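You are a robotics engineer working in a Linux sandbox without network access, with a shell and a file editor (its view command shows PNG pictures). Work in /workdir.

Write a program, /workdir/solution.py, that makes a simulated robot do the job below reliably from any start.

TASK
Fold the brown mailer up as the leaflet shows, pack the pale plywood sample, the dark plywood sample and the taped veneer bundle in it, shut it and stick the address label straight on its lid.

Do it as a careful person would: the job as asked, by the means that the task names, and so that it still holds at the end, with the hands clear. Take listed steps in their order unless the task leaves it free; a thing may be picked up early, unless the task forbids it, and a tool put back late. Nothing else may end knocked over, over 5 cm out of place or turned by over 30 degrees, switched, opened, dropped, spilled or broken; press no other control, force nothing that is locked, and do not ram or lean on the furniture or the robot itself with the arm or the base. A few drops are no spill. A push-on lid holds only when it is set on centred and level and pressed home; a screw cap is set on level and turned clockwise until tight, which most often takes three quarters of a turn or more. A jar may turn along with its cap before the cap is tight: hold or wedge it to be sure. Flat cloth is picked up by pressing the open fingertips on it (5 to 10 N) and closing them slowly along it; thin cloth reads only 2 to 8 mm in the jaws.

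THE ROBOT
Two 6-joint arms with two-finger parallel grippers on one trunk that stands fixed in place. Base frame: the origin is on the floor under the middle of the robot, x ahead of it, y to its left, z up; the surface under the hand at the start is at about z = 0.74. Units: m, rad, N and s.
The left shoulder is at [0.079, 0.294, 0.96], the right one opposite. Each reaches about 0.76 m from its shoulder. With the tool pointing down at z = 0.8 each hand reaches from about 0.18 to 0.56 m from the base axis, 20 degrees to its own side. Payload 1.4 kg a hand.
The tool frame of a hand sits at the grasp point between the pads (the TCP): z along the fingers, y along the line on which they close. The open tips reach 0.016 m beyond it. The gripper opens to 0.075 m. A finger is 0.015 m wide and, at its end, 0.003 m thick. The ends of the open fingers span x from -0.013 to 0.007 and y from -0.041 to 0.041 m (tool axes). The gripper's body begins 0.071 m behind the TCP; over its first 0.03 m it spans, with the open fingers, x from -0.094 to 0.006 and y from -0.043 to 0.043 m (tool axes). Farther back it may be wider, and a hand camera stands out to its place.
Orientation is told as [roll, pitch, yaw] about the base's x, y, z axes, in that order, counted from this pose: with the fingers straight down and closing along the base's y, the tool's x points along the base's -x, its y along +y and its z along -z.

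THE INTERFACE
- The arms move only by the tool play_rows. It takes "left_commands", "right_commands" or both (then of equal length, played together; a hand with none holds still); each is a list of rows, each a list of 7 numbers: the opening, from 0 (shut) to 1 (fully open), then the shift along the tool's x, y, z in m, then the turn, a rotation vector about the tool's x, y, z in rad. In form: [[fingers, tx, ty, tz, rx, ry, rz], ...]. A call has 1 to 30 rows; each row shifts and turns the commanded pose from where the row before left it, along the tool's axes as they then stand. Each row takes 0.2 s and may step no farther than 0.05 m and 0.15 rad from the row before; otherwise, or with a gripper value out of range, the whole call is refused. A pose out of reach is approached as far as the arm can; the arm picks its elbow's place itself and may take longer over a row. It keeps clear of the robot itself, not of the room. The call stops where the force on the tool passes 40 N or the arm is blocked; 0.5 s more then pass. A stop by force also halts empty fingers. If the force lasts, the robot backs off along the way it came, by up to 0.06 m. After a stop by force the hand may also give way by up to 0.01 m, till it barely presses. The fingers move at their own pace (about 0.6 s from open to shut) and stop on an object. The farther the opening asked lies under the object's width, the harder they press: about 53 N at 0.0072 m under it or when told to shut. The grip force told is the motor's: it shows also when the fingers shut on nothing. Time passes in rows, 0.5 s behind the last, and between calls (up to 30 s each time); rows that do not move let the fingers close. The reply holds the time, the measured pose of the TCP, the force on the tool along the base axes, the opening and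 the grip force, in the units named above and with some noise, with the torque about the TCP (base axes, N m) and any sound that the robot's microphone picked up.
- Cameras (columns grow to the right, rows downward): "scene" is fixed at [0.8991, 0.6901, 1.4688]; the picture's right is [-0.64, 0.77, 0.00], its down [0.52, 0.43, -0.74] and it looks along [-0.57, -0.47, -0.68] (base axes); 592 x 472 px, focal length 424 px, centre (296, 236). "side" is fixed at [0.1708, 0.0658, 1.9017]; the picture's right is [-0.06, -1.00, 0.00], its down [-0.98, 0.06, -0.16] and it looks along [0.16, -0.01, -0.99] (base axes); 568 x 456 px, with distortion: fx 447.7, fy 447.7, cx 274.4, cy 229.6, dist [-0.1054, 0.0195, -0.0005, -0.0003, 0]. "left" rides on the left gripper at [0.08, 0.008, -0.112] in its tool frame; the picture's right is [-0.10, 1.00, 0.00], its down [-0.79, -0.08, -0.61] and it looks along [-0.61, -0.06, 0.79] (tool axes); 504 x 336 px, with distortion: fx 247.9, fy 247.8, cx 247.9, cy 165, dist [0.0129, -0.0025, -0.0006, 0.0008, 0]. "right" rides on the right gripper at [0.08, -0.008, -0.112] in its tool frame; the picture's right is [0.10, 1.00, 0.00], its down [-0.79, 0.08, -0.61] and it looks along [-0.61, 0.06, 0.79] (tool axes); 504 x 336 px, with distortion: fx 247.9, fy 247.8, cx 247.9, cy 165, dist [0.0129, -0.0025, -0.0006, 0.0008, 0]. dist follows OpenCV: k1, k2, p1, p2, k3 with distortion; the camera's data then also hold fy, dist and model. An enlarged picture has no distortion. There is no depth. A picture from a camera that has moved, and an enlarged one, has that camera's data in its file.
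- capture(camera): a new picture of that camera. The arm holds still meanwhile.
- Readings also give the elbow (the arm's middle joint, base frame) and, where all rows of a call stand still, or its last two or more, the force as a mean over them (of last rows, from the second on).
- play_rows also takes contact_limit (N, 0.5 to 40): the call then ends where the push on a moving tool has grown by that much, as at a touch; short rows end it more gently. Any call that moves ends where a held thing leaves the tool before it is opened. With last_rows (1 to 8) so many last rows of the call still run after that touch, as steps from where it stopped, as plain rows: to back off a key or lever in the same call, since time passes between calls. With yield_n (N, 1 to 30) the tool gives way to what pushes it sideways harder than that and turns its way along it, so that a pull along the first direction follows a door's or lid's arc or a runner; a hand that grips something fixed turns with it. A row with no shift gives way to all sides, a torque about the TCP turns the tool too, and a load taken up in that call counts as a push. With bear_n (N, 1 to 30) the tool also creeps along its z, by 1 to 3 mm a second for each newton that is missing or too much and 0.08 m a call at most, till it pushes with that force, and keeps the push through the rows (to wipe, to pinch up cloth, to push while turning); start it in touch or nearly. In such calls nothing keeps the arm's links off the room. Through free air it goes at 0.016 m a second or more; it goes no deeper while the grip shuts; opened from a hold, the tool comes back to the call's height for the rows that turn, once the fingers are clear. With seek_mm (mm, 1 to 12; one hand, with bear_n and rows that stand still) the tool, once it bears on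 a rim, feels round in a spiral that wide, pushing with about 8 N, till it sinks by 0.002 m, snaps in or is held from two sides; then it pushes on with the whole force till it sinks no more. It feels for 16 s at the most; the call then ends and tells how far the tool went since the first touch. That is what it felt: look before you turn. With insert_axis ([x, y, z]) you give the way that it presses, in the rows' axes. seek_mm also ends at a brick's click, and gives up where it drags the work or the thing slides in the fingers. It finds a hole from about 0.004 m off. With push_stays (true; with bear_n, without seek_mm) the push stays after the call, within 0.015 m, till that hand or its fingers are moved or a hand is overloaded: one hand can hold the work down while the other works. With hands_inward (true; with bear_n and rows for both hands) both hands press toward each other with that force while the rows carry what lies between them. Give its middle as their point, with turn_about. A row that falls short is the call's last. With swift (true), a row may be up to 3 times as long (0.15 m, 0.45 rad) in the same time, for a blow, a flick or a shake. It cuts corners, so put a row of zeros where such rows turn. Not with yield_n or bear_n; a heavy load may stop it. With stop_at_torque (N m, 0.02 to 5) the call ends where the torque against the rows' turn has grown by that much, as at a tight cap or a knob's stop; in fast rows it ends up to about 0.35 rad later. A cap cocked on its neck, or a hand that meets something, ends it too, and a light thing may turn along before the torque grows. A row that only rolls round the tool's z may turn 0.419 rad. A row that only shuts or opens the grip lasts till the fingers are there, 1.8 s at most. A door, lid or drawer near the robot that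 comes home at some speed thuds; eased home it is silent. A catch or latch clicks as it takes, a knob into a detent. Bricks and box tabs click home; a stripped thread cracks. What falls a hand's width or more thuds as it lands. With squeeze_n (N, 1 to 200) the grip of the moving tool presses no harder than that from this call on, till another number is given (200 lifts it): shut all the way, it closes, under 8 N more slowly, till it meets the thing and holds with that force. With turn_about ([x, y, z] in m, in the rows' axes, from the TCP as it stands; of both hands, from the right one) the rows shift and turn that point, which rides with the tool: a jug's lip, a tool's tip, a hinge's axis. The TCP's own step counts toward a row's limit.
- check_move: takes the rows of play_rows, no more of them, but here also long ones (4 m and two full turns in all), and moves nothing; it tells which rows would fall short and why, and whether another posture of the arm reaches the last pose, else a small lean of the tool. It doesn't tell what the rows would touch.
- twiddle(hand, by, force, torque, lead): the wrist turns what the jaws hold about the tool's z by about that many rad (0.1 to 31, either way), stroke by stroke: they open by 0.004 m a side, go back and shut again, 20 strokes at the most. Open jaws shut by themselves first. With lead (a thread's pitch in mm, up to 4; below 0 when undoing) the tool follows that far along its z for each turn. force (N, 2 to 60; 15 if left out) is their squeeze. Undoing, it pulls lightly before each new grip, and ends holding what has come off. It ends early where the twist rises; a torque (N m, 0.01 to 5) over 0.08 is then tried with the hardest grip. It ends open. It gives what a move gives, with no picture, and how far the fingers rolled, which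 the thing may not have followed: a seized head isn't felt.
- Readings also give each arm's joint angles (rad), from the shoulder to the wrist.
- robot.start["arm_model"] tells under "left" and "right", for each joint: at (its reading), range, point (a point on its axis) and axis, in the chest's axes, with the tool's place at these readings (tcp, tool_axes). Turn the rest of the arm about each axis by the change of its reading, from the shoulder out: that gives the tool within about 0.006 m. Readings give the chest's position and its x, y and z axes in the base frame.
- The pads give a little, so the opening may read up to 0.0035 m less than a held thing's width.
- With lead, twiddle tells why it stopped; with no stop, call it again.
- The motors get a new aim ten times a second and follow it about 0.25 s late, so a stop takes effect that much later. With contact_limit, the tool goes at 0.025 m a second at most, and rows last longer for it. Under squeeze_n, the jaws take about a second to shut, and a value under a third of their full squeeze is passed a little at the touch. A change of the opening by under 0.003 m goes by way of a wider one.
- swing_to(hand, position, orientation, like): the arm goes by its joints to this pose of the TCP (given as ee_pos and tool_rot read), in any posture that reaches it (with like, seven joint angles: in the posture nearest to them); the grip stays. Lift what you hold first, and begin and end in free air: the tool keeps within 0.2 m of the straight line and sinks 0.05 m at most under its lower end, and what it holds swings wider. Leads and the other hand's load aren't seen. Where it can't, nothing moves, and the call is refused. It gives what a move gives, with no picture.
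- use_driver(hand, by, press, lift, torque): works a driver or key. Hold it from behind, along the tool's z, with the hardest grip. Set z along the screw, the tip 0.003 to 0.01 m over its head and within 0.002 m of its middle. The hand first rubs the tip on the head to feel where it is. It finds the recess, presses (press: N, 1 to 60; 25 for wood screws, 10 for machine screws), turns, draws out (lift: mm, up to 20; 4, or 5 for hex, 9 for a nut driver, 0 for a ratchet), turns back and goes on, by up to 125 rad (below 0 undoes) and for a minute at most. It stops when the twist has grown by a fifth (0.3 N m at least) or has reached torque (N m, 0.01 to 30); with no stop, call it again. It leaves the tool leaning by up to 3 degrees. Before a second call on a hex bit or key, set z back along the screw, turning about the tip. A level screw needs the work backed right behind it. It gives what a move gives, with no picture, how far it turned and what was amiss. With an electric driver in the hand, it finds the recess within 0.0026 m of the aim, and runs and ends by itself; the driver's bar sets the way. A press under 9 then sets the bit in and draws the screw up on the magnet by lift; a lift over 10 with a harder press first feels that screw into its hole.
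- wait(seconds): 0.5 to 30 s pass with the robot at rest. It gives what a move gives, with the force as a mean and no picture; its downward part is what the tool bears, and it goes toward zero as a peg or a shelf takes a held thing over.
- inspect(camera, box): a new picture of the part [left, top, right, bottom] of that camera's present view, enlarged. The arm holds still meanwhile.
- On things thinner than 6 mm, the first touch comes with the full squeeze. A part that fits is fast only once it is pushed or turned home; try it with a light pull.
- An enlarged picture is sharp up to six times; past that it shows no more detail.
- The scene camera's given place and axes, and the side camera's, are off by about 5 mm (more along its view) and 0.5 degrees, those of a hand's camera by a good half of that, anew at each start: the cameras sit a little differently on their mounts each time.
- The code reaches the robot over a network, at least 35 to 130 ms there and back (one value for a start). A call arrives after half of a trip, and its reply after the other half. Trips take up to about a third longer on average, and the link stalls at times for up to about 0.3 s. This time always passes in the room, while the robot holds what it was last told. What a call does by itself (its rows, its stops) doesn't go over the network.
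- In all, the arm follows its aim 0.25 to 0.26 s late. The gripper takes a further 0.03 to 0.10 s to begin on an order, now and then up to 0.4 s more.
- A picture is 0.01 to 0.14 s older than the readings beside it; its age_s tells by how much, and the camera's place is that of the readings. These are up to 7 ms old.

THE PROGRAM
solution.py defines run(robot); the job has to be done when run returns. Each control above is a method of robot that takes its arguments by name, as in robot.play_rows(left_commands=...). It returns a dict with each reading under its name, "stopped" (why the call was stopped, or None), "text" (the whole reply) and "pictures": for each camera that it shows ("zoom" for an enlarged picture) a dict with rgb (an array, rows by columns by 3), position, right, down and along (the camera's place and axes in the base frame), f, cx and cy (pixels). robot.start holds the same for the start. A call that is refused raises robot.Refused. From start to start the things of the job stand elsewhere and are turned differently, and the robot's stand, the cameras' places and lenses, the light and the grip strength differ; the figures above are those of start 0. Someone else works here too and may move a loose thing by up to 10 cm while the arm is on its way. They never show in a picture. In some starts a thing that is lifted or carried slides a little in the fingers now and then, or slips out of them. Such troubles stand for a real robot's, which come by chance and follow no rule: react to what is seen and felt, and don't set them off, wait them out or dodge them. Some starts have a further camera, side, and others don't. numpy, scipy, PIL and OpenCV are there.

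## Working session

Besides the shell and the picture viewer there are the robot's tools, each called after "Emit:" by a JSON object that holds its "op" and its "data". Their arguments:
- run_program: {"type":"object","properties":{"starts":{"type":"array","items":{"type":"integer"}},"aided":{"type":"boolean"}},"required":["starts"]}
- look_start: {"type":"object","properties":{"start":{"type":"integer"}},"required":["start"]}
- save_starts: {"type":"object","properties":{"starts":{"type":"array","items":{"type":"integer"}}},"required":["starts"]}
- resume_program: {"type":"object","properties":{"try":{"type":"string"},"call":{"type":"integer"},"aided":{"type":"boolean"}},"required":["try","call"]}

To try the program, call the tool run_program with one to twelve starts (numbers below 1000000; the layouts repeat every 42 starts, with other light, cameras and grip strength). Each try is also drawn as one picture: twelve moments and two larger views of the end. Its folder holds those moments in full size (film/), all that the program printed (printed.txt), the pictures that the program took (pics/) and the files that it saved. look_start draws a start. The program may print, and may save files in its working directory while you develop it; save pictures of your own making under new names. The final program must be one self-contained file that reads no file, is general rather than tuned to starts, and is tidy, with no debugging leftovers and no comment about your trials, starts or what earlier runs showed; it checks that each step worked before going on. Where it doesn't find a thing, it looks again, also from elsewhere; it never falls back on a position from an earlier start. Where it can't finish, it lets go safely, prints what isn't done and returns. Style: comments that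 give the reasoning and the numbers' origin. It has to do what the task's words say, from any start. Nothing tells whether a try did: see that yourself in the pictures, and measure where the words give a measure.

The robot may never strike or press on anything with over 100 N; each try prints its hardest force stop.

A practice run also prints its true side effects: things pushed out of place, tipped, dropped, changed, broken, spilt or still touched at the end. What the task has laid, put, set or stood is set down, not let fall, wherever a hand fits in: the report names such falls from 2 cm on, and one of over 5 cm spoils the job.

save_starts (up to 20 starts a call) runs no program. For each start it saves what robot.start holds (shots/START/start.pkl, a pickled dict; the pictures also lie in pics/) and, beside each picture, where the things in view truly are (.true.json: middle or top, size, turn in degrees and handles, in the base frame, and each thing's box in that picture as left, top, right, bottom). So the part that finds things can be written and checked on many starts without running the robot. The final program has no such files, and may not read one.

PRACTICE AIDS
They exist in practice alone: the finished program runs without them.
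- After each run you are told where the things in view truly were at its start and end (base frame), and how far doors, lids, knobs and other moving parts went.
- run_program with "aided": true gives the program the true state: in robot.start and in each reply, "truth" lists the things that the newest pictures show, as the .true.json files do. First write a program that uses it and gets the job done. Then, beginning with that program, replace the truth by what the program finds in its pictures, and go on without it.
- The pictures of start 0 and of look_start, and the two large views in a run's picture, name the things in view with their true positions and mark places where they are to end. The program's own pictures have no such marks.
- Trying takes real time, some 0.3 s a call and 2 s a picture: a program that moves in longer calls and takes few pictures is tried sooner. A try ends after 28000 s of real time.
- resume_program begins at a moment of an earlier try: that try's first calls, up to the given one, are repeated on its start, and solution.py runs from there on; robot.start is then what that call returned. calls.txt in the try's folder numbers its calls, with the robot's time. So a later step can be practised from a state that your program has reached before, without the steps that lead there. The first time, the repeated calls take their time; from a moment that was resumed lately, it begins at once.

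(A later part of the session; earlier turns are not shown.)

View /workdir/view/s.png

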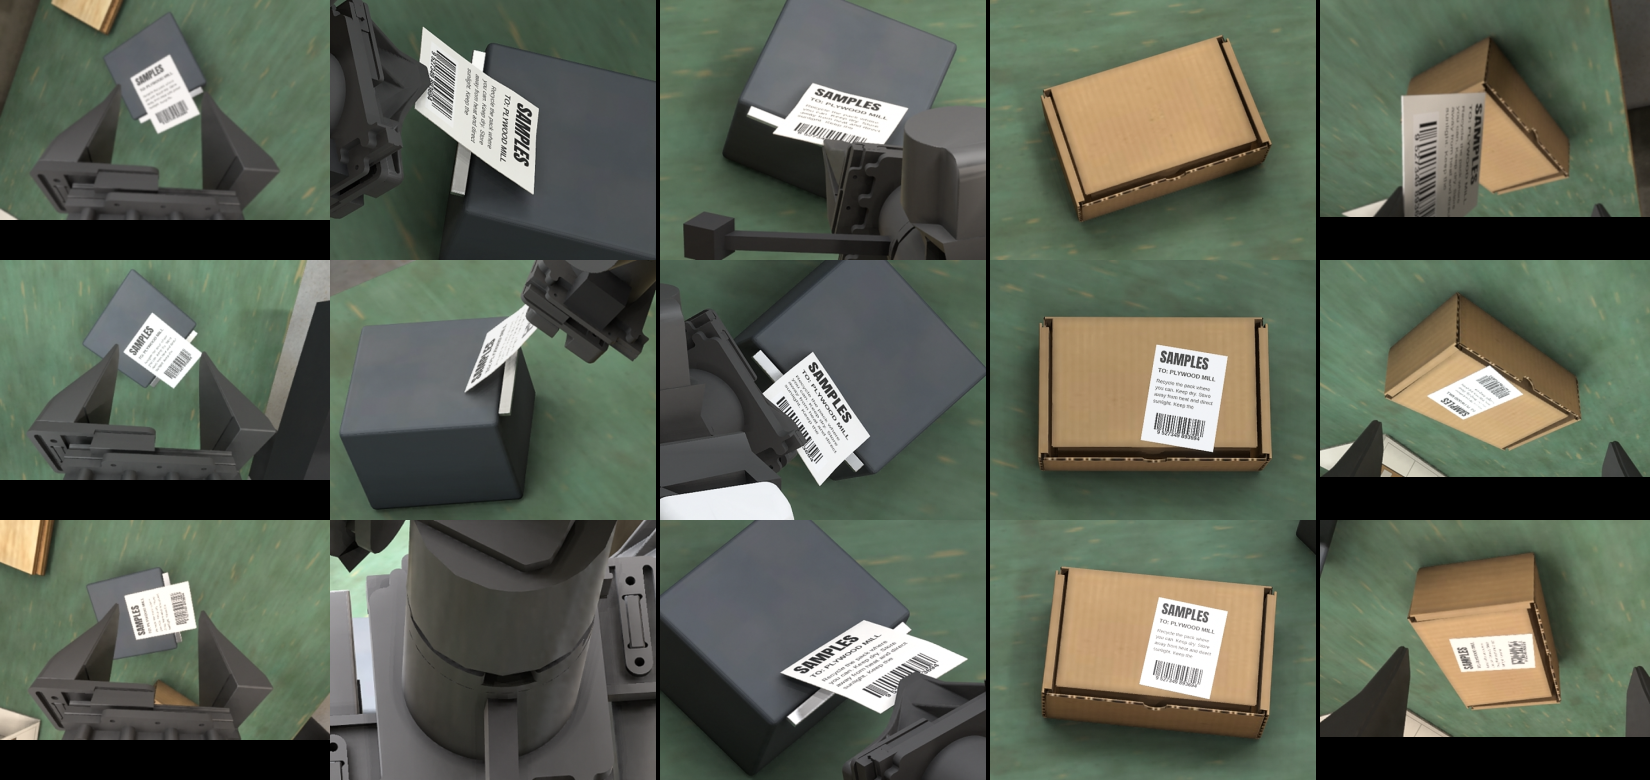

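```bash
cd /workdir; wc src/*.py; cat src/x17.py
```

```text
   115    491   6778 src/dev.py
   119    600   9134 src/end.py
    91    421   6699 src/end_v1.py
    97    453   7397 src/end_v2.py
   115    571   8736 src/end_v3.py
   119    695   9444 src/fit.py
    31    107   1953 src/geo.py
    26    107   1487 src/kin.py
   204    977  14233 src/lib.py
   126    553   8105 src/lib_v1.py
   170    754  11575 src/lib_v3.py
   376   2042  29741 src/ops.py
    30    157   2249 src/ops_v1.py
   100    452   8284 src/ops_v2.py
   108    478   8503 src/ops_v3.py
   237   1143  18784 src/ops_v4.py
   253   1227  20424 src/ops_v5.py
   273   1298  20633 src/ops_v6.py
   299   1475  22682 src/ops_v7.py
   356   1884  27437 src/ops_v8.py
   366   1965  28645 src/ops_v9.py
   175   1021  13463 src/plan.py
   151    877  11972 src/plan_v1.py
    66    343   5815 src/see.py
   123    586   9587 src/vis.py
    47    141   2812 src/x0.py
    41    108   2542 src/x1.py
    54    215   3196 src/x10.py
    51    245   3349 src/x11.py
    23    111   1651 src/x12.py
    60    261   3679 src/x13.py
   106    583   7858 src/x14.py
   113    680   8477 src/x15.py
   115    716   8849 src/x16.py
   136    861  10668 src/x17.py
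    19     48   1232 src/x2.py
    21     48   1354 src/x3.py
    22     63    975 src/x4.py
    21     70    785 src/x5.py
    18     58   1469 src/x6.py
    47    175   2526 src/x7.py
    50    179   2641 src/x8.py
    52    196   2941 src/x9.py
    15    320   2602 src/xc.py
    12     44    656 src/xt.py
  5149  25799 384022 total
LK=open('fits.pkl','wb')
def survey(b):
    """finds the blank, learns the arms' errors from it, and maps the table"""
    b.set(400,0,-90); b.joints({h:AWAY for h in NAME},75); views=[snap(b,c) for c in b.fixed]; pose,score,n=find_flat(views); b.set(*pose); log('POSE',pose,round(score,2),n)
    if score<.4: raise Short('the flat mailer was not found')
    for c,v in zip(b.fixed,views): b.fixed[c]=sight(v,pose,np.diag(1/v.spread**2),16)[0]; v.R,v.p=v.moved(b.fixed[c])
    b.blocks['far']=Block([840,0,880],0,[300,900,140])
    for h,a in b.arm.items():
        own=[]; good=0
        for q in(*LOOKS,WATCH): b.joints({h:q}); own.append(snap(b,NAME[h])); good+=learn(a,own[-1],pose)
        for spot in[(0,0),(0,180),(-140,0),(140,0),(0,-60)]:
            if good>8: break
            try: alone(b,h); gaze(b,h,b.c+b.M@[*spot,0],300)
            except Short: continue
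            own.append(snap(b,NAME[h])); good+=learn(a,own[-1],pose)
        for v in own: v.R,v.p=true_camera(h,v.q,v.play,a.cal)
        b.joints({h:AWAY}); views+=own+list(gazes(b,[(400,-430*h),(520,-330*h)],430)); b.joints({h:AWAY}); log('LEARNT',good,len(own))
    del b.blocks['far']; found=find_samples(views,footprint(b,5)); label,score=find_label(views); log('FOUND',found,label,score)
    if len(found)<3 or score<1:
        views+=gazes(b,[(x,y) for y in(520,300,-300,-520) for x in(280,560)],380); b.joints({h:AWAY for h in NAME}); found=find_samples(views,footprint(b,5)); label,score=find_label(views); log('FOUND',found,label,score)
    if len(found)<3 or score<1: raise Short('the samples and the label were not all found')
    for n,(p,_) in zip(SAMPLES,found): note(b,n,p)
    note_label(b,label); known=footprint(b,12)|np.any([k.away(GRID*[1,1,0]+k.c*Z)<(45 if n=='feeder' else 20) for n,k in b.blocks.items()],0); b.blocks['clutter']=Clutter(views,known); park(b)
def note_label(b,pose):
    c=A([*pose[:2],LABEL_Z]); b.things['label']=A(pose); b.blocks['label']=Block(c,pose[2],[45,57,10]); b.blocks['feeder']=Block([*(c+38*rot(Z,pose[2])@Y)[:2],777],pose[2],[72,71,44])
def retreat(b):
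    """after a step has gone wrong, each hand near the mailer stops pressing, lets go and draws back along its fingers"""
    for h in NAME:
        if norm(b.at(h)[:2])>300 or b.at(h)[2]>260: continue
        a=b.arm[h]; g=b.goal(h).but(p=b.at(h),F=0*Z,g=min(75,a.opening+14*(a.opening>1)))
        for e,k in((g,dict(squeeze_n=200)),(backed(b,h,g,70),dict(v=20))):
            try: b.go({h:e},**k)
            except Short: pass
    b.held={}
    for h in sorted(NAME,key=lambda h:-b.at(h)[2]):
        try: park(b,h)
        except Short: a=b.arm[h]; a.qm=WATCH.copy(); a.rest(); b.anchor(h)
def look(b):
    """brings the mailer's pose and angles up to date. If they don't fit the pictures, it takes wider ones, and more from above"""
    b.ang=settled(A([0,0,0,*map(b.ang.get,UNKNOWNS[3:])]),b.latched); shut=b.ang['l']>75; locked=[s+k for s in b.latched for k in LATCHED]+['rlw','llw']*int(shut)
    likely=[n for n in CREASES if abs(b.ang[n]-b.known[n])>5 and n not in locked]; guess=A([*b.c[:2],b.yaw,*map(b.ang.get,UNKNOWNS[3:])]); state=guess
    for margin,above,enough in((45,'side' not in b.fixed,.85),(220,False,2),(70,True,.78),(70,True,.75)):
        part=(b.c+outline_of(b.ang)[::4,None]@b.M.T+margin*BOTH_WAYS).reshape(-1,3); views=[snap(b,c,part) for c in(*b.fixed,'left','right')]
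        for h in NAME if above else():
            try: alone(b,h); gaze(b,h,b.c+40*Z,380); views+=[snap(b,c,part) for c in(NAME[h],'scene')]
            except Short: pass
        if above: park(b)
        for v in views: prepare(v,[k for n,k in b.blocks.items() if n in SAMPLES])
        state,share=fit_mailer(views,state,likely,locked); b.set(*state[:3]); b.ang=settled(state,b.latched); record(b,views,guess,share,likely,locked)
        if share>enough: b.known=dict(b.ang); return
    raise Short('the mailer is not recognised')
def record(b,views,guess,share,likely,locked):
    o=''
    if 'brown mailer' in b.th:
        m=b.th['brown mailer']; o=f" err{A([*(b.c[:2]-A(m['centre'][:2])*1000),(b.yaw-m['yaw']+180)%360-180])} "+' '.join(f'{k}{b.ang[k]-a:+.0f}' for k,a in b.real.items() if abs(b.ang[k]-a)>4 and k not in locked)
    log('ANG',b.last['t'],f'q{share:.2f}',A([*b.c[:2],b.yaw]).round(),' '.join(f'{k}={v:.0f}' for k,v in b.ang.items() if abs(v)>2 and k not in locked),o)
    pickle.dump(dict(t=b.last['t'],views=[dict(pic={**v.pic,'rgb':cv2.imencode('.png',v.pic['rgb'])[1]},R=v.R,p=v.p,spread=v.spread,open=cv2.imencode('.png',v.open)[1]) for v in views],guess=guess,likely=likely,locked=locked,pose=(*b.c[:2],b.yaw),ang=b.ang,real=b.real,th=b.th,packed=b.packed,things=b.things,clutter=b.blocks['clutter'].gap.astype(np.float16),table=b.blocks['clutter'].table),LK); LK.flush()
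def swept(b,way,grow):
    """the cells that the mailer passes over on this way, and those within grow of where it ends"""
    return np.any([footprint(moved(b,p),22) for p in way]+[footprint(moved(b,way[-1]),grow)],0)
def lying_in(b,cells): return [n for n in SAMPLES if n not in b.packed and cells[b.blocks[n].away(GRID+(TABLE+9)*Z)==0].any()]
def spare_places(b,n,used):
    """free places on the table for sample n, on its own side and off the cells in used"""
    gap=np.minimum(cv2.distanceTransform((~used).astype(np.uint8),cv2.DIST_L2,5),cv2.distanceTransform(b.blocks['clutter'].table&~footprint(b,15),cv2.DIST_L2,5)-2)*CELL
    side=np.sign(b.things[n][1]-b.c[1]); cells=GRID[::4,::4].reshape(-1,3)+(TABLE+9)*Z; free=np.min([lookup(gap,cells)]+[k.away(cells)-22 for m,k in b.blocks.items() if m!=n],0)
    cost=np.where((free>52)&(cells[:,1]*side>0),norm((cells[:,:2]-[380,side*450])/[100,110],axis=1)**2+(np.maximum(75-free,0)/20)**2,np.inf)
    return [((*cells[i,:2],yaw),0,cost[i]) for i in np.argsort(cost)[:8] if cost[i]<8 for yaw in(0,60,120)]
def plan_step(b,op,parts):
    """the cheapest of these parts of a step: its cost, its name and the work, ready to be done"""
    works={n:op(b,n) for n in parts}; cost,n=min((next(w),n) for n,w in works.items()); return cost,n,works[n]
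def restage(b,op,parts,good,cost):
    """slides the mailer to where the arms can do a step better, after setting aside the samples in the way; False if there's no such place"""
    best=min(cost-2,30),None; began=time.process_time()
    for way in routes(b):
        if time.process_time()-began>(60 if best[1] is None and cost==np.inf else 20): break
        used=swept(b,way,75); aside=lying_in(b,used)*(op is not pack) or lying_in(b,swept(b,way,22)); c=moved(b,way[-1]); c.blocks={n:k for n,k in b.blocks.items() if n not in aside}
        if(len(way)==1 and not aside)or not all(spare_places(b,n,used) for n in aside): continue
        there=plan_step(c,op,parts)[0]; log('  there',way[-1],aside,round(there,1))
        if there<best[0]: best=there,way,used,aside
        if there<good: break
    if best[1] is None: return False
    _,way,used,aside=best
    for n in sorted(aside,key=lambda n:-abs(b.things[n][1])): transfer(b,n,spare_places(b,n,used))
    if len(way)>1: park(b); slide(b,way)
    park(b); look(b); return True
def perform(b,op,parts,good):
    for moves in range(5):
        cost,n,work=plan_step(b,op,parts); log('cost',n,round(cost,1))
        if cost<good or moves==4 or op is label or not restage(b,op,parts,good,cost): break
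    if cost==np.inf: raise Short('the arms find no way')
    next(work,None)
def posed(b,**k): c=copy.copy(b); c.ang=bent(b.ang,**k); return c
def front_wall(b,n): return push(b,(front_pushes(b,g) for g in(144,140,136)),near_hinge,most=9,dwell=10)
def back_ear(b,n): return push(b,[flat_ear_pushes(posed(b,fw=100),n)],by_front(100),18,3,dwell=8,lift=34)
def front_ear(b,n): return push(b,[ear_pushes(posed(b,fw=87),n,136)],by_front(87),20,3,dwell=8)
def wing(b,n): return push(b,[wing_pushes(b,n)],by_front(88),16,4,dwell=12)
def tuck(b,n): return twist(b,'tf',tuck_ways(),[[{'tf':g,'l':-8},{'l':0,'tf':.6*g-3}] for g in(95,88,80)],press=3)
def pack(b,n):
    low=[np.sign(x) for x,_,z in b.packed.values() if z<10]; slots=[(30*s,3,0) for s in(1,-1) if s not in low]
    if len(low)==len(b.packed): slots+=[(30*s,21,3) for s in low]+[(0,21,0)]*(len(low)==2)
    places=[(b.world(x,8,90),z,c) for x,z,c in slots]; cost=plan_transfer(b,n,places)[0]; awkward=cost>12 and min(c.min() for _,c in takes(b,n).values())>1; yield 11 if awkward else cost
    if awkward: return transfer(b,n,spare_places(b,n,footprint(b,90)))
    b.packed[n]=transfer(b,n,places); del b.blocks[n]
def shut(b,n):
    """the shut mailer can't be slid any more, so it has to stand well for the label too"""
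    c=posed(b,l=90,tf=90); work=close(b); cost=plan_label(c,20,0,66.5)[0]; yield cost if cost==np.inf else max(next(work),cost/2)
    next(work,None)
def label(b,n):
    yield 0
    gaze(b,RIGHT,A([*b.things['label'][:2],LABEL_Z]),230); v=[snap(b,'right')]; p,score=find_label(v); p,share=fit_label(v,p); log('LABEL',p,score,share); note_label(b,p); stick(b,20,0,66.5)
def under(**least): return lambda b:[n for n in least if b.ang[n]<least[n]]
STEPS=[('crease the front wall',under(fw=14),lambda b,n:raise_by_ear(b,n,10),6),
       ('raise the front wall',under(fw=66),front_wall,12),
       ('fold the back ears',under(rbe=68,lbe=68),back_ear,4.5),
       ('raise the back wall',lambda b:['rbe','lbe']*(b.ang['bw']<36),lambda b,n:erect(b,n),13),
       ('fold the front ears',under(rfe=66,lfe=66),front_ear,6),
       ('raise the sides',under(row=15,low=15),lambda b,n:raise_flap(b,n[0]),5),
       ('roll the sides in',lambda b:[n+'ow' for n in'rl' if n not in b.latched],lambda b,n:roll(b,n[0]),6.5),
       ('fold the wings',lambda b:under(rlw=91,llw=91)(b)*(b.ang['l']<50),wing,8),
       ('pack the samples',lambda b:[n for n in SAMPLES if n not in b.packed],pack,12),
       ('fold the tuck flap',under(tf=38),tuck,9),
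       ('shut the lid',lambda b:['l']*int(b.ang['bw']+b.ang['l']<170 or b.ang['tf']<78),shut,7),
       ('stick the label',lambda b:['label']*(not b.stuck),label,99)]
def run(robot):
    b=Rig(robot); tries={}
    try: survey(b); look(b)
    except Short as e: return log('FAIL',e)
    while time.process_time()<900:
        name,parts,op,good=next(((name,todo(b),op,good) for name,todo,op,good in STEPS if todo(b)),[None]*4); key=name,len(parts or'')
        if name is None or tries.get(key)==3: break
        tries[key]=tries.get(key,0)+1; log('STEP',name,b.last['t'])
        try: perform(b,op,parts,good); park(b)
        except Short as e: log('RETRY',e); retreat(b)
        try: look(b)
        except Short as e: return log('FAIL',e)
    log('FAIL' if name else'END',name,list(tries.values()),round(time.process_time()))
```

```bash
cd /workdir; cat src/end.py; cat src/fit.py
```

```text
def clasp(n,way,ang,o=0,back=0,F=(0,0,0)):
    """the jaws across panel n: their tips at its point, pointing along d in its plane"""
    at,d,cam=way; R,t=fold(ang)[n]; z=R@d; u=cam*R[:,2]; return G(R@[*at,1.5]+t-back*z,np.c_[np.cross(u,z),u,z],o,F)
def wing_pushes(b,n,goal=160):
    """the finger takes the wing low down, where it has little leverage on the lid's crease"""
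    s=1 if n[0]=='r' else -1; r=b.ang[n]; out=[]; drawn=lambda u:{'l':b.ang['l']+(11 if u>0 else 7)*u,'bw':b.ang['bw']+max(0,u)*(91-b.ang['bw'])/2}
    for x,y in((137,180),):
        H=Hinge(b.ang,n,s*x,y); clear=lambda e:Stage(H.at(e[n],H.r+30,28)+25*Z,e)
        out.append(Push(b,n,lambda th:(s*x,y),r,goal,[clear(b.ang),Contact(n,s*x,y,b.ang,16)],lambda e:[clear(e)],along=lambda th:drawn(np.cos(rad(th))*min(1,(th-r)/20))))
    return out
def tuck_ways():
    return [(((s*x,y),[-s*np.sin(rad(lean)),-np.cos(rad(lean)),0],cam),(lean/90)**2) for lean,x,y in((0,0,260),(10,20,260),(20,25,261),(30,30,262),(40,36,263),(50,42,264),(60,48,266)) for s in(1,-1) for cam in(1,-1)]
def twist_stages(b,n,ways,path):
    ways,like=zip(*ways); angs=[b.ang]
    for k in path:
        a,e=angs[-1],bent(angs[-1],**k); m=int(max(abs(e[j]-a[j]) for j in k)/25)+1
        angs+=[{j:a[j]+(e[j]-a[j])*i/m for j in a} for i in range(1,m+1)]
    stage=lambda ang,*k:Posed([clasp(n,w,ang,*k) for w in ways],ang,{n:90},A(like)/6)
    return [stage(b.ang,28,62),stage(b.ang,28)]+[stage(a,3) for a in angs[1:]]+[stage(angs[-1],18),stage(angs[-1],18,62)]
def plan_twist(b,n,ways,path,near=None):
    stages=twist_stages(b,n,ways,path)
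    if near: return team(b,stages,near)
    best=(np.inf,)
    for h in NAME:
        options=choices(b,h,stages); cost,goals=chain(options) if options else(np.inf,0)
        if cost<best[0]: best=cost,h,None,stages,goals
    return best
def twist(b,n,ways,paths,near=None,press=0,dwell=14):
    """grips panel n and turns it about its creases; the first of the paths that the arm can follow is taken"""
    for path in paths:
        plan=plan_twist(b,n,ways,path,near)
        if len(plan)>1: break
    yield plan[0]
    cost,h,g,stages,goals=plan; log('plan twist',n,round(cost,1),NAME[h],path,goals[1].p,goals[1].R[:,2],goals[1].R[:,0],g and g.p); alone(b,h); travel(b,h,goals[0],28)
    if g: hold(b,-h,g)
    b.go({h:goals[1]},v=12,tag='at'); b.grip(h,0,hold=3,squeeze_n=45); b.show('held')
    for i in range(2,len(goals)-2):
        before,now,after=(s.ang for s in stages[i-1:i+2]); b.go({h:goals[i].but(g=0,F=-press*fold(now)['l'][0][:,1])},v=10,w=.08,tag='twist')
        if any(before[k]<now[k]>after[k] for k in now): pause(b,dwell); b.show('top')
    b.go({h:goals[-3].but(g=0)}); b.go({h:goals[-2]},hold=2,squeeze_n=200,tag='open'); b.go({h:goals[-1]},v=15,tag='off')
    if g: unhold(b,-h)
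    b.ang=stages[-1].ang
def near_middle(P): return norm(P[:,:2],axis=1)/50
def close_stages(b,x=0,rB=83):
    """the open jaws straddle the lid's front edge, one tip on the lid and one on the tuck flap"""
    ways=[(x,lean,cam,more) for x in(0,35,-35) for lean in(0,15,-15,30,-30,40,-40) for cam in(1,-1) for more in(0,8)]; like=A([(lean/30)**2+abs(x)/50+more/16 for x,lean,_,more in ways]); stages=[]
    touch={'l':70,'tf':70}
    def add(th,phi,r,t,back=0,wider=0,press=0):
        ang=bent(b.ang,l=th,tf=phi,fw=90,bw=np.interp(th-b.ang['l'],[0,25],[b.ang['bw'],89])); T=fold(ang); goals=[]; nl=T['l'][0][:,2]; nt=T['tf'][0][:,2]
        for x,lean,cam,more in ways:
            R=rot(X,t+more)@rot(Y,lean)@frame(-Z,cam*X); u=R[:,1]*np.sign(R[1,1]); clear=abs(np.sin(rad(lean)))*5
            if press: p=on(ang,'l',x,124.3+r,-clear); o=wider; F=press*nl
            else:
                B=on(ang,'tf',x,244.2+r,-clear); o=(on(ang,'l',0,200,-clear)-B)@nl/(u@nl); p=B+o*u; rA=(p-on(ang,'l',x,124.3))@T['l'][0][:,1]
                F=nt*.68*moment('tf',phi,b.ang['tf'])/r if wider else A([0,.5,-3.5]); o=min(75,o+wider); p=B+o*u
            goals.append(G(p-back*R[:,2],R,o,F*(not back),TIP+(R.T@u)*o/2))
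        stages.append(Posed(goals,ang,touch,like/10))
    th,phi=b.ang['l'],b.ang['tf']; lean=lambda l:max(0,l-27,th-8); add(th,phi,45,lean(0),40,20); add(th,phi,45,lean(0),8,20)
    for l,f,r,wider in((3,65,45,16),(6,85,45,12),(10,102,44,6),(16,112,43,0),(30,114,42,0),(42,114,41,0),(52,114,40,0),(60,114,40,0),(67,114,38,0),(72,112,34,0)):
        if f>phi: l=max(l,th+l/3); add(l,f,r,lean(l),0,wider)
    for l,r,t,o in((72,rB+4,30,44),(72,rB+3,15,48),(74,rB,15,75),(78,rB-3,15,75),(83,rB-5,15,75),(89,rB-5,15,75)): add(l,90,r,t,0,o,4)
    add(90,90,rB-5,5,45,75,1)
    return stages
def solo_plan(b,stages):
    best=(np.inf,)
    for h in NAME:
        options=choices(b,h,stages); cost,goals=chain(options) if options else(np.inf,0)
        if cost<best[0]: best=cost,h,None,stages,goals
    return best
def close(b):
    plan=solo_plan(b,close_stages(b)); yield plan[0]
    cost,h,_,stages,goals=plan; log('plan close',round(cost,1),NAME[h],goals[4].p,goals[4].R[:,2],[round(g.g) for g in goals]); alone(b,h); travel(b,h,goals[0],goals[0].g); b.go({h:goals[1]},v=12,tag='at'); dF=0*Z
    for i,e in enumerate(goals[2:-1]):
        for k in range(3):
            b.go({h:e.but(F=e.F+dF)},v=7,w=.07,tag=f'close{i}'); need=b.need(h); dF=dF+.6*need; dF*=min(1,5/norm(dF))
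            if norm(need)<1: break
    b.go({h:e.but(p=b.at(h,e.pt),F=-12*Z)},tag='press'); pause(b,15); b.show('pressed'); b.go({h:e.but(p=b.at(h,e.pt),F=0*Z)}); b.go({h:goals[-1]},v=10,tag='off'); b.ang=bent(b.ang,l=180-b.ang['bw'],tf=90)
def close_to_feeder(blocks):
    """the obstacles for a hand that takes the label: not the label, and the feeder without its margin"""
    f=copy.copy(blocks['feeder']); f.half=A([60,59,38],np.float32); return {n:f if n=='feeder' else k for n,k in blocks.items() if n!='label'}
def plan_label(b,x,y,z):
    """the right hand takes the label by its free end, nearly level; the left one will pin its far end to the lid"""
    ways=[]; like=[]; touch={'l':20}; b=copy.copy(b); b.blocks=close_to_feeder(b.blocks)
    for tilt in(45,55,65,75,85):
        for az in(0,-10,10,-20,20,-30,30,-40,40):
            for roll in(90,-90):
                g=G([0,-32,0],rot(Z,az)@aim(tilt,90,roll),28); take=b.into(g,b.things['label']).by(0,0,LABEL_Z-TABLE); put=b.into(g,b.world(x,y,0)).by(0,0,z+3,g=0); back=-take.R[:,2]*[1,1,0]
                ways.append([take.by(*35*back),take,take.by(*30*back+50*Z,g=0),put.by(0,18,70),put.by(0,-45,40),put]); like.append(((tilt-65)/15)**2+(az/25)**2)
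    c=cheapest(b,RIGHT,ways,like,[{'feeder':20}]*3+[touch]*3); p=np.tile([x,y+22,z+1.5],(len(LEAN),1)); _,B,pins=rate(b,LEFT,p,LEAN,40,b.ang,touch); pins+=3*np.abs(LEAN[:,1,1])+4*(1+LEAN[:,2,2]); best=np.inf,
    for k in np.argsort(c)[:16]:
        if c[k]>=best[0]: break
        put=ways[k][-1]; total=c[k]+pins+crowd(apart(B,rate(b,RIGHT,put.p[None],put.R[None],0,b.ang,touch)[1][0]))
        if total.min()<best[0]: best=total.min(),ways[k],G(p[0],LEAN[total.argmin()],40)
    return best
def smooth(b,x,y,z):
    """the parted finger tips press the label on, from its middle toward its ends"""
    Rs=[R for R in LEAN if R[2,2]<-.8 and abs(R[0,1])>.9]; rows=(0,-18,-38,18,38); stage=lambda d,up:Posed([G([x,y+d,z+up],R,44) for R in Rs],b.ang,{'l':20},A([6*(1+R[2,2])+20*abs(R[2,1]) for R in Rs]))
    cost,h,*rest=*solo_plan(b,[stage(0,40),stage(-38,1),stage(38,1)]),None
    if not h: raise Short('no hand can press the label on')
    g=rest[2][0].by(0,0,-40); log('plan smooth',cost,NAME[h],g.R[:,2]); alone(b,h); travel(b,h,g.by(0,0,40),44)
    for d in rows: b.go({h:[g.by(0,d,10),g.by(0,d,1),g.by(0,d,0,F=-10*Z)]},v=10,hold=1,tag='dab'); b.go({h:[g.by(0,d,1),g.by(0,d,10)]})
    b.go({h:g.by(0,0,45)})
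BOTH_WAYS=np.r_[np.eye(3),-np.eye(3)]
def on_feeder(b,views):
    """whether the label is still seen where it lay"""
    P=A([[x,y,0] for x in range(-24,25,8) for y in range(-32,33,8)])@rot(Z,b.things['label'][2]).T+[*b.things['label'][:2],LABEL_Z]
    white=np.concatenate([is_white(v.sample(v.pixel(P)[None])[0])[v.shows(P,v.pixel(P))] for v in views]); log('white',len(white),white.sum()); return white.sum()>10+.5*len(white)
def stick(b,x,y,z):
    h=RIGHT; plan=plan_label(b,x,y,z); b.blocks=close_to_feeder(b.blocks)
    if len(plan)==1: raise Short('no hand can bring the label to the lid')
    cost,(pre,take,up,_,away,put),pin=plan; log('plan label',round(cost,1),take.R[:,2],pin.R[:,2])
    travel(b,h,pre,28); b.go({h:take},v=10,tag='at'); b.grip(h,0,hold=4,squeeze_n=20); b.show('held')
    b.go({h:take.by(*(up.p-take.p)*.3,g=0)},v=5,tag='peel'); b.go({h:up},v=8,tag='up')
    if on_feeder(b,[snap(b,c,b.things['label']*[1,1,0]+LABEL_Z*Z+90*BOTH_WAYS) for c in b.fixed]): raise Short('the label stayed on the feeder')
    arc=[put.by(0,77-L*np.cos(rad(a)),L*np.sin(rad(a))) for a,L in((50,92),(42,78),(30,79),(20,79),(10,79),(0,79))]
    travel(b,h,arc[0],load=40)
    b.go({h:arc[1:]},v=6,tag='arc')
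    hold(b,-h,pin,10); b.grip(h,10,hold=3); b.go({h:[put.by(0,-24,1,g=10),put.by(0,-40,4,g=10)]},v=3,tag='off'); unhold(b,-h); park(b,-h); b.go({h:away.but(g=40)},tag='off')
    b.stuck=True; smooth(b,x,y,z)
# ---- the mailer's shape in the pictures ----
PANEL_AT=np.full((512,512),-1,np.int8)
for _i,_p in enumerate(PANELS.values()): cv2.fillPoly(PANEL_AT,[np.round((A(_p[3])+[256,160])[:,::-1]*8).astype(np.int32)],_i,shift=3)
CORNERS=[np.c_[p[3],np.full(len(p[3]),1.5)] for p in PANELS.values()]
def _beyond():
    i,j=np.round(EDGE_AT[:,:2]+1.6*EDGE_OUT[:,:2]+[256,160]).astype(int).T; names=list(PANELS); parent=A([names.index(p[0] or'base') for p in PANELS.values()]); k=PANEL_AT[i,j]
    return np.where((k>=0)&((parent[k]==EDGE_PANEL)|(parent[EDGE_PANEL]==k))&(k!=EDGE_PANEL),k,-1)
EDGE_BEYOND=_beyond(); RIM=np.flatnonzero((EDGE_BEYOND>EDGE_PANEL)|(EDGE_BEYOND<0))
UNKNOWNS=['x','y','yaw','tilt',*list(PANELS)[1:]]
def shape(state):
    """turn and shift of each panel in the base frame"""
    M,c=placed(state[:3]); R,t=zip(*fold(dict(zip(UNKNOWNS[3:],state[3:]))).values()); return M@A(R),A(t)@M.T+c
def rim(R,t,k): i=EDGE_PANEL[k]; return np.einsum('nij,nj->ni',R[i],EDGE_AT[k]+1.5*Z)+t[i]
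def dot(a,b): return np.einsum('...i,...i',a,b)
class Outline:
    """the border points k of the mailer in some state: their places, outward directions, directions and the panels' normals"""
    def __init__(s,state,k=RIM):
        s.R,s.t=shape(state); s.k=k; R=s.R[EDGE_PANEL[k]]; s.P=rim(s.R,s.t,k); s.out=np.einsum('nij,nj->ni',R,EDGE_OUT[k]); s.N=R[:,:,2]; s.T=np.cross(s.N,s.out)
    def seen(s,v):
        """which points lie on the card's outline in this view, their step from the middle of the card to that outline, its outward direction,
        their weight, and whether there's more card behind them"""
        i,j=EDGE_PANEL[s.k],EDGE_BEYOND[s.k]; eye=np.einsum('nji,nj->ni',s.R,v.p-s.t)-1.5*Z; m=np.flatnonzero((j<0)|(eye[i,2]*eye[j,2]<0)); P,N,out=s.P[m],s.N[m],s.out[m]
        ray=P-v.p; a,c=dot(ray,N),dot(ray,out); h=np.hypot(a,c); w=h/np.sqrt(dot(ray,ray)); n=(np.abs(a)/h)[:,None]*out-(np.sign(a)*c/h)[:,None]*N; step=n*np.where(j[m]<0,1.5*np.abs(c)/h,1.5)[:,None]
        x,y,z=(s.R.transpose(2,0,1).reshape(-1,3)@(P+step+n).T).reshape(3,len(eye),-1)-(np.einsum('nji,nj->in',s.R,s.t)+[[0],[0],[1.5]])[...,None]; u=z/(z-eye[:,2:]+1e-9)
        hit=PANEL_AT[(x+u*(eye[:,:1]-x)+256.5).clip(0,511).astype(int),(y+u*(eye[:,1:2]-y)+160.5).clip(0,511).astype(int)]==np.arange(len(eye))[:,None]
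        keep=~(hit&(u>-.003)&(u<1)).any(0)&(w>.3); return m[keep],step[keep],n[keep],w[keep],(hit&(u<0)).any(0)[keep]
def prepare(v,blocks):
    """maps for scoring: where there is card or table, and how near an edge of each of eight directions is"""
    c=v.soft; v.tint=np.stack([np.log(light(c)),4*warmth(c)],-1)
    for k in blocks: cv2.fillConvexPoly(v.open,cv2.convexHull(v.pixel(k.c+(A(list(np.ndindex(2,2,2)))*2-1)*(k.half+3)@k.R.T).astype(np.int32)),0)
    v.vote=cv2.resize((is_wood(c)*1.-is_table(c)).astype(np.float32)*v.open,None,fx=.5,fy=.5,interpolation=cv2.INTER_AREA)
    gx,gy=(cv2.Sobel(v.tint,-1,*d,scale=1/8/EDGE) for d in((1,0),(0,1)))
    slopes=[cv2.magnitude(*cv2.split(cv2.addWeighted(gx,np.cos(a),gy,np.sin(a),0))) for a in np.arange(8)*np.pi/8]
    v.edges=A([cv2.GaussianBlur(cv2.dilate((slopes[i]-1.2*slopes[i-4]-.5).clip(0,1),np.ones((3,3))),(7,7),1.5) for i in range(8)])
EDGE=.025
def cover(views,state):
    """the area of card, less that of table, that the mailer in this state would cover in the pictures"""
    polys=[C@Q.T+p for C,Q,p in zip(CORNERS,*shape(state))]; ends=np.cumsum([0,*map(len,polys)]); polys=np.vstack(polys); total=0
    for v in views:
        mask=np.zeros(v.vote.shape,np.uint8); U=(v.pixel(polys)*4-1.5).astype(np.int32)
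        for a,e in zip(ends,ends[1:]): cv2.fillPoly(mask,[U[a:e]],1,shift=3)
        total+=cv2.mean(v.vote,mask)[0]*cv2.countNonZero(mask)*(2*norm(polys[0]-v.p)/v.f[0])**2
    return total
def traced(views,state):
    """how much of the outline lies on edges, how much would by chance, and how much is in view"""
    o=Outline(state,RIM[::3]); sums=np.zeros(3)
    for v in views:
        m,step,_,w,backed=o.seen(v); P=o.P[m]+step; U=v.pixel(P); d=v.pixel(P+o.T[m])-U; x,y=(U+.5).clip(0,A(v.open.shape[::-1])-1).astype(int).T; w=w*v.open[y,x]*v.within(U)
        hit=v.edges[np.round(np.arctan2(d[:,0],-d[:,1])*8/np.pi).astype(int)%8,y,x]; sums+=w@hit,w@(.4-.15*backed),w.sum()
    return sums
def evidence(views,state): found,chance,_=traced(views,state); return found-chance+cover(views,state)/AREA
AREA=150.
def polish(views,state,doubt,reach):
    """robust least squares of the outline on the edges, for the state and for small errors of each camera"""
    m=len(state); x=np.zeros(m+6*len(views)); prior=np.diag(1/np.concatenate([doubt]+[v.spread for v in views])**2)
    for L in reach:
        line=Outline(state+x[:m]); rows=[]; residuals=[]; shapes=[shape(state+x[:m]+.05*e) for e in np.eye(m)]
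        for i,v in enumerate(views):
            own=slice(m+6*i,m+6*i+6); cam=v.moved(x[own]); k,step,n,w,backed=line.seen(v); k,P,T=RIM[k],line.P[k],line.T[k]
            if not len(k): continue
            U,n=normals(v,P+step,T,n,cam); o=np.arange(-L-1,L+1.1,.5); C=v.sample(U[:,None]+o[:,None]*n[:,None],v.tint); g=C[:,:-4]-C[:,4:]
            d,good=peaks(o[2:-2],np.where(backed[:,None],np.abs(g[...,0]),np.maximum(g[...,1],.3*np.abs(g[...,0]))),C[:,:-4,1]>-.05,L,.05); good&=v.shows(P,U)
            k,P,step,U,n,d=(e[good] for e in(k,P,step,U,n,d)); off=lambda P,cam:((v.pixel(P+step,cam)-U)*n).sum(1); J=np.zeros((len(k),len(x)))
            J[:,:m]=np.stack([off(rim(*s,k),cam)/.05 for s in shapes],1); J[:,own]=np.stack([off(P,v.moved(x[own]+.01*e))/.01/s for e,s in zip(np.diag(v.spread),v.spread)],1); rows.append(J); residuals.append(-d)
        J,r=np.vstack(rows),np.concatenate(residuals); dx=0*x; scale=max(1,L/3)
        for _ in range(4): w=.25/(1+((r+J@dx)/scale)**2)**1.5/scale**2; H=J.T@(J*w[:,None])+prior; dx=-np.linalg.solve(H,J.T@(w*r)+prior@x)
        x=x+dx
    return state+x[:m]
def changed(state,**k):
    state=state.copy()
    for n,a in k.items(): state[UNKNOWNS.index(n)]=a
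    return state
def slid(views,state,first=32):
    """the pose that explains the pictures best, by steps that get smaller"""
    steps=np.eye(3,len(state))*[[1],[1],[.3]]
    for size in(32,16,8,4,2):
        score=(lambda s:cover(views,s)) if size>8 else(lambda s:evidence(views,s)); best=score(state)
        for _ in range(12*(size<=first)):
            value,s=max(((score(s),s) for s in state+size*np.r_[steps,-steps]),key=lambda e:e[0])
            if value<=best: break
            best,state=value,s
    return state
RANGE={'fw':(0,120),'bw':(0,100),'l':(-40,104),'tf':(-12,124),'fe':(-16,150),'be':(-16,150),'ow':(0,104),'lw':(-12,140)}
def scanned(views,state,n):
    """the state with the best angle of crease n; an inner wall is searched together with its outer wall"""
    best=lambda states:max(states,key=lambda s:evidence(views,s)); get=lambda s,n:s[UNKNOWNS.index(n)]
    if n[1:]=='iw':
        side=lambda ow,a:changed(state,**{n[0]+'ow':ow,n[0]+'wt':min(.6*a,85),n:a-min(.6*a,85)})
        ow,a=max(((ow,a) for ow in range(18,91,9) for a in range(0,181,15)),key=lambda e:evidence(views,side(*e)))
        return best([state]+[side(ow+i,a+j) for i in(-5,0,5) for j in(-8,0,8)])
    if n=='tilt': return slid(views,best([changed(state,tilt=0)]+[changed(state,tilt=a,bw=a+d) for a in range(6,91,6) for d in(0,get(state,'bw')-a)]),8)
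    state=best([state]+[changed(state,**{n:a}) for a in range(*RANGE.get(n) or RANGE[n[1:]],4)])
    return best(changed(state,**{n:get(state,n)+d}) for d in(-1.5,0,1.5))
CREASES=['bw','fw','l','tf',*(s+k for k in('ow','fe','be','lw','iw') for s in'rl')]
def fit_mailer(views,state,likely,locked):
    """the state that explains the pictures, starting from the last one, and the share of its outline that lies on edges. The creases that are
    likely to have changed are searched first; any other change must gain as much as 75 mm of outline. Locked creases are out of sight"""
    def share(): found,_,shown=traced(views,state); return found/max(shown,40)
    def polished(*reach): return polish(views,state,A([5,5,2]+[.1 if n in locked or(n=='tilt' and not a) else 6 if a or n=='l' else 1.5 for n,a in zip(UNKNOWNS[3:],state[3:])]),reach)
    guess=state; tried=[]
    for moved in(False,True):
        state=slid(views,guess) if moved else guess
        for n in likely: state=scanned(views,state,n)
        state=slid(views,state,4); state=polished(6,3); tried.append(state)
        if share()>.88: break
    state=max(tried,key=lambda s:evidence(views,s))
    for _ in range(4):
        before=state; names=[n for n in CREASES if n not in locked and(n[1:]!='iw' or state[UNKNOWNS.index(n[0]+'ow')]>15)]
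        for n in(['base','tilt'] if share()<.75 else[])+names:
            s=slid(views,state) if n=='base' else scanned(views,state,n); gain=evidence(views,s)-evidence(views,state)
            if gain>5: log('   fit',n,round(gain),(s-state)[s!=state]); state=s
        if state is before: break
        state=polished(6,3)
    state=polished(4,3); return state,share()
LATCHED={'ow':90,'wt':82,'iw':96,'fe':90,'be':90}
def settled(state,latched):
    """the angles of a state; what reads nearly flat is flat, but for the ears, which the table bends back a little"""
    ang={n:0 if abs(a)<(4 if n=='tilt' else 9) and n!='l' and n[1:] not in('fe','be') else float(a) for n,a in zip(UNKNOWNS[3:],state[3:])}
    return {**ang,**{s+k:a for s in latched for k,a in LATCHED.items()}}
```

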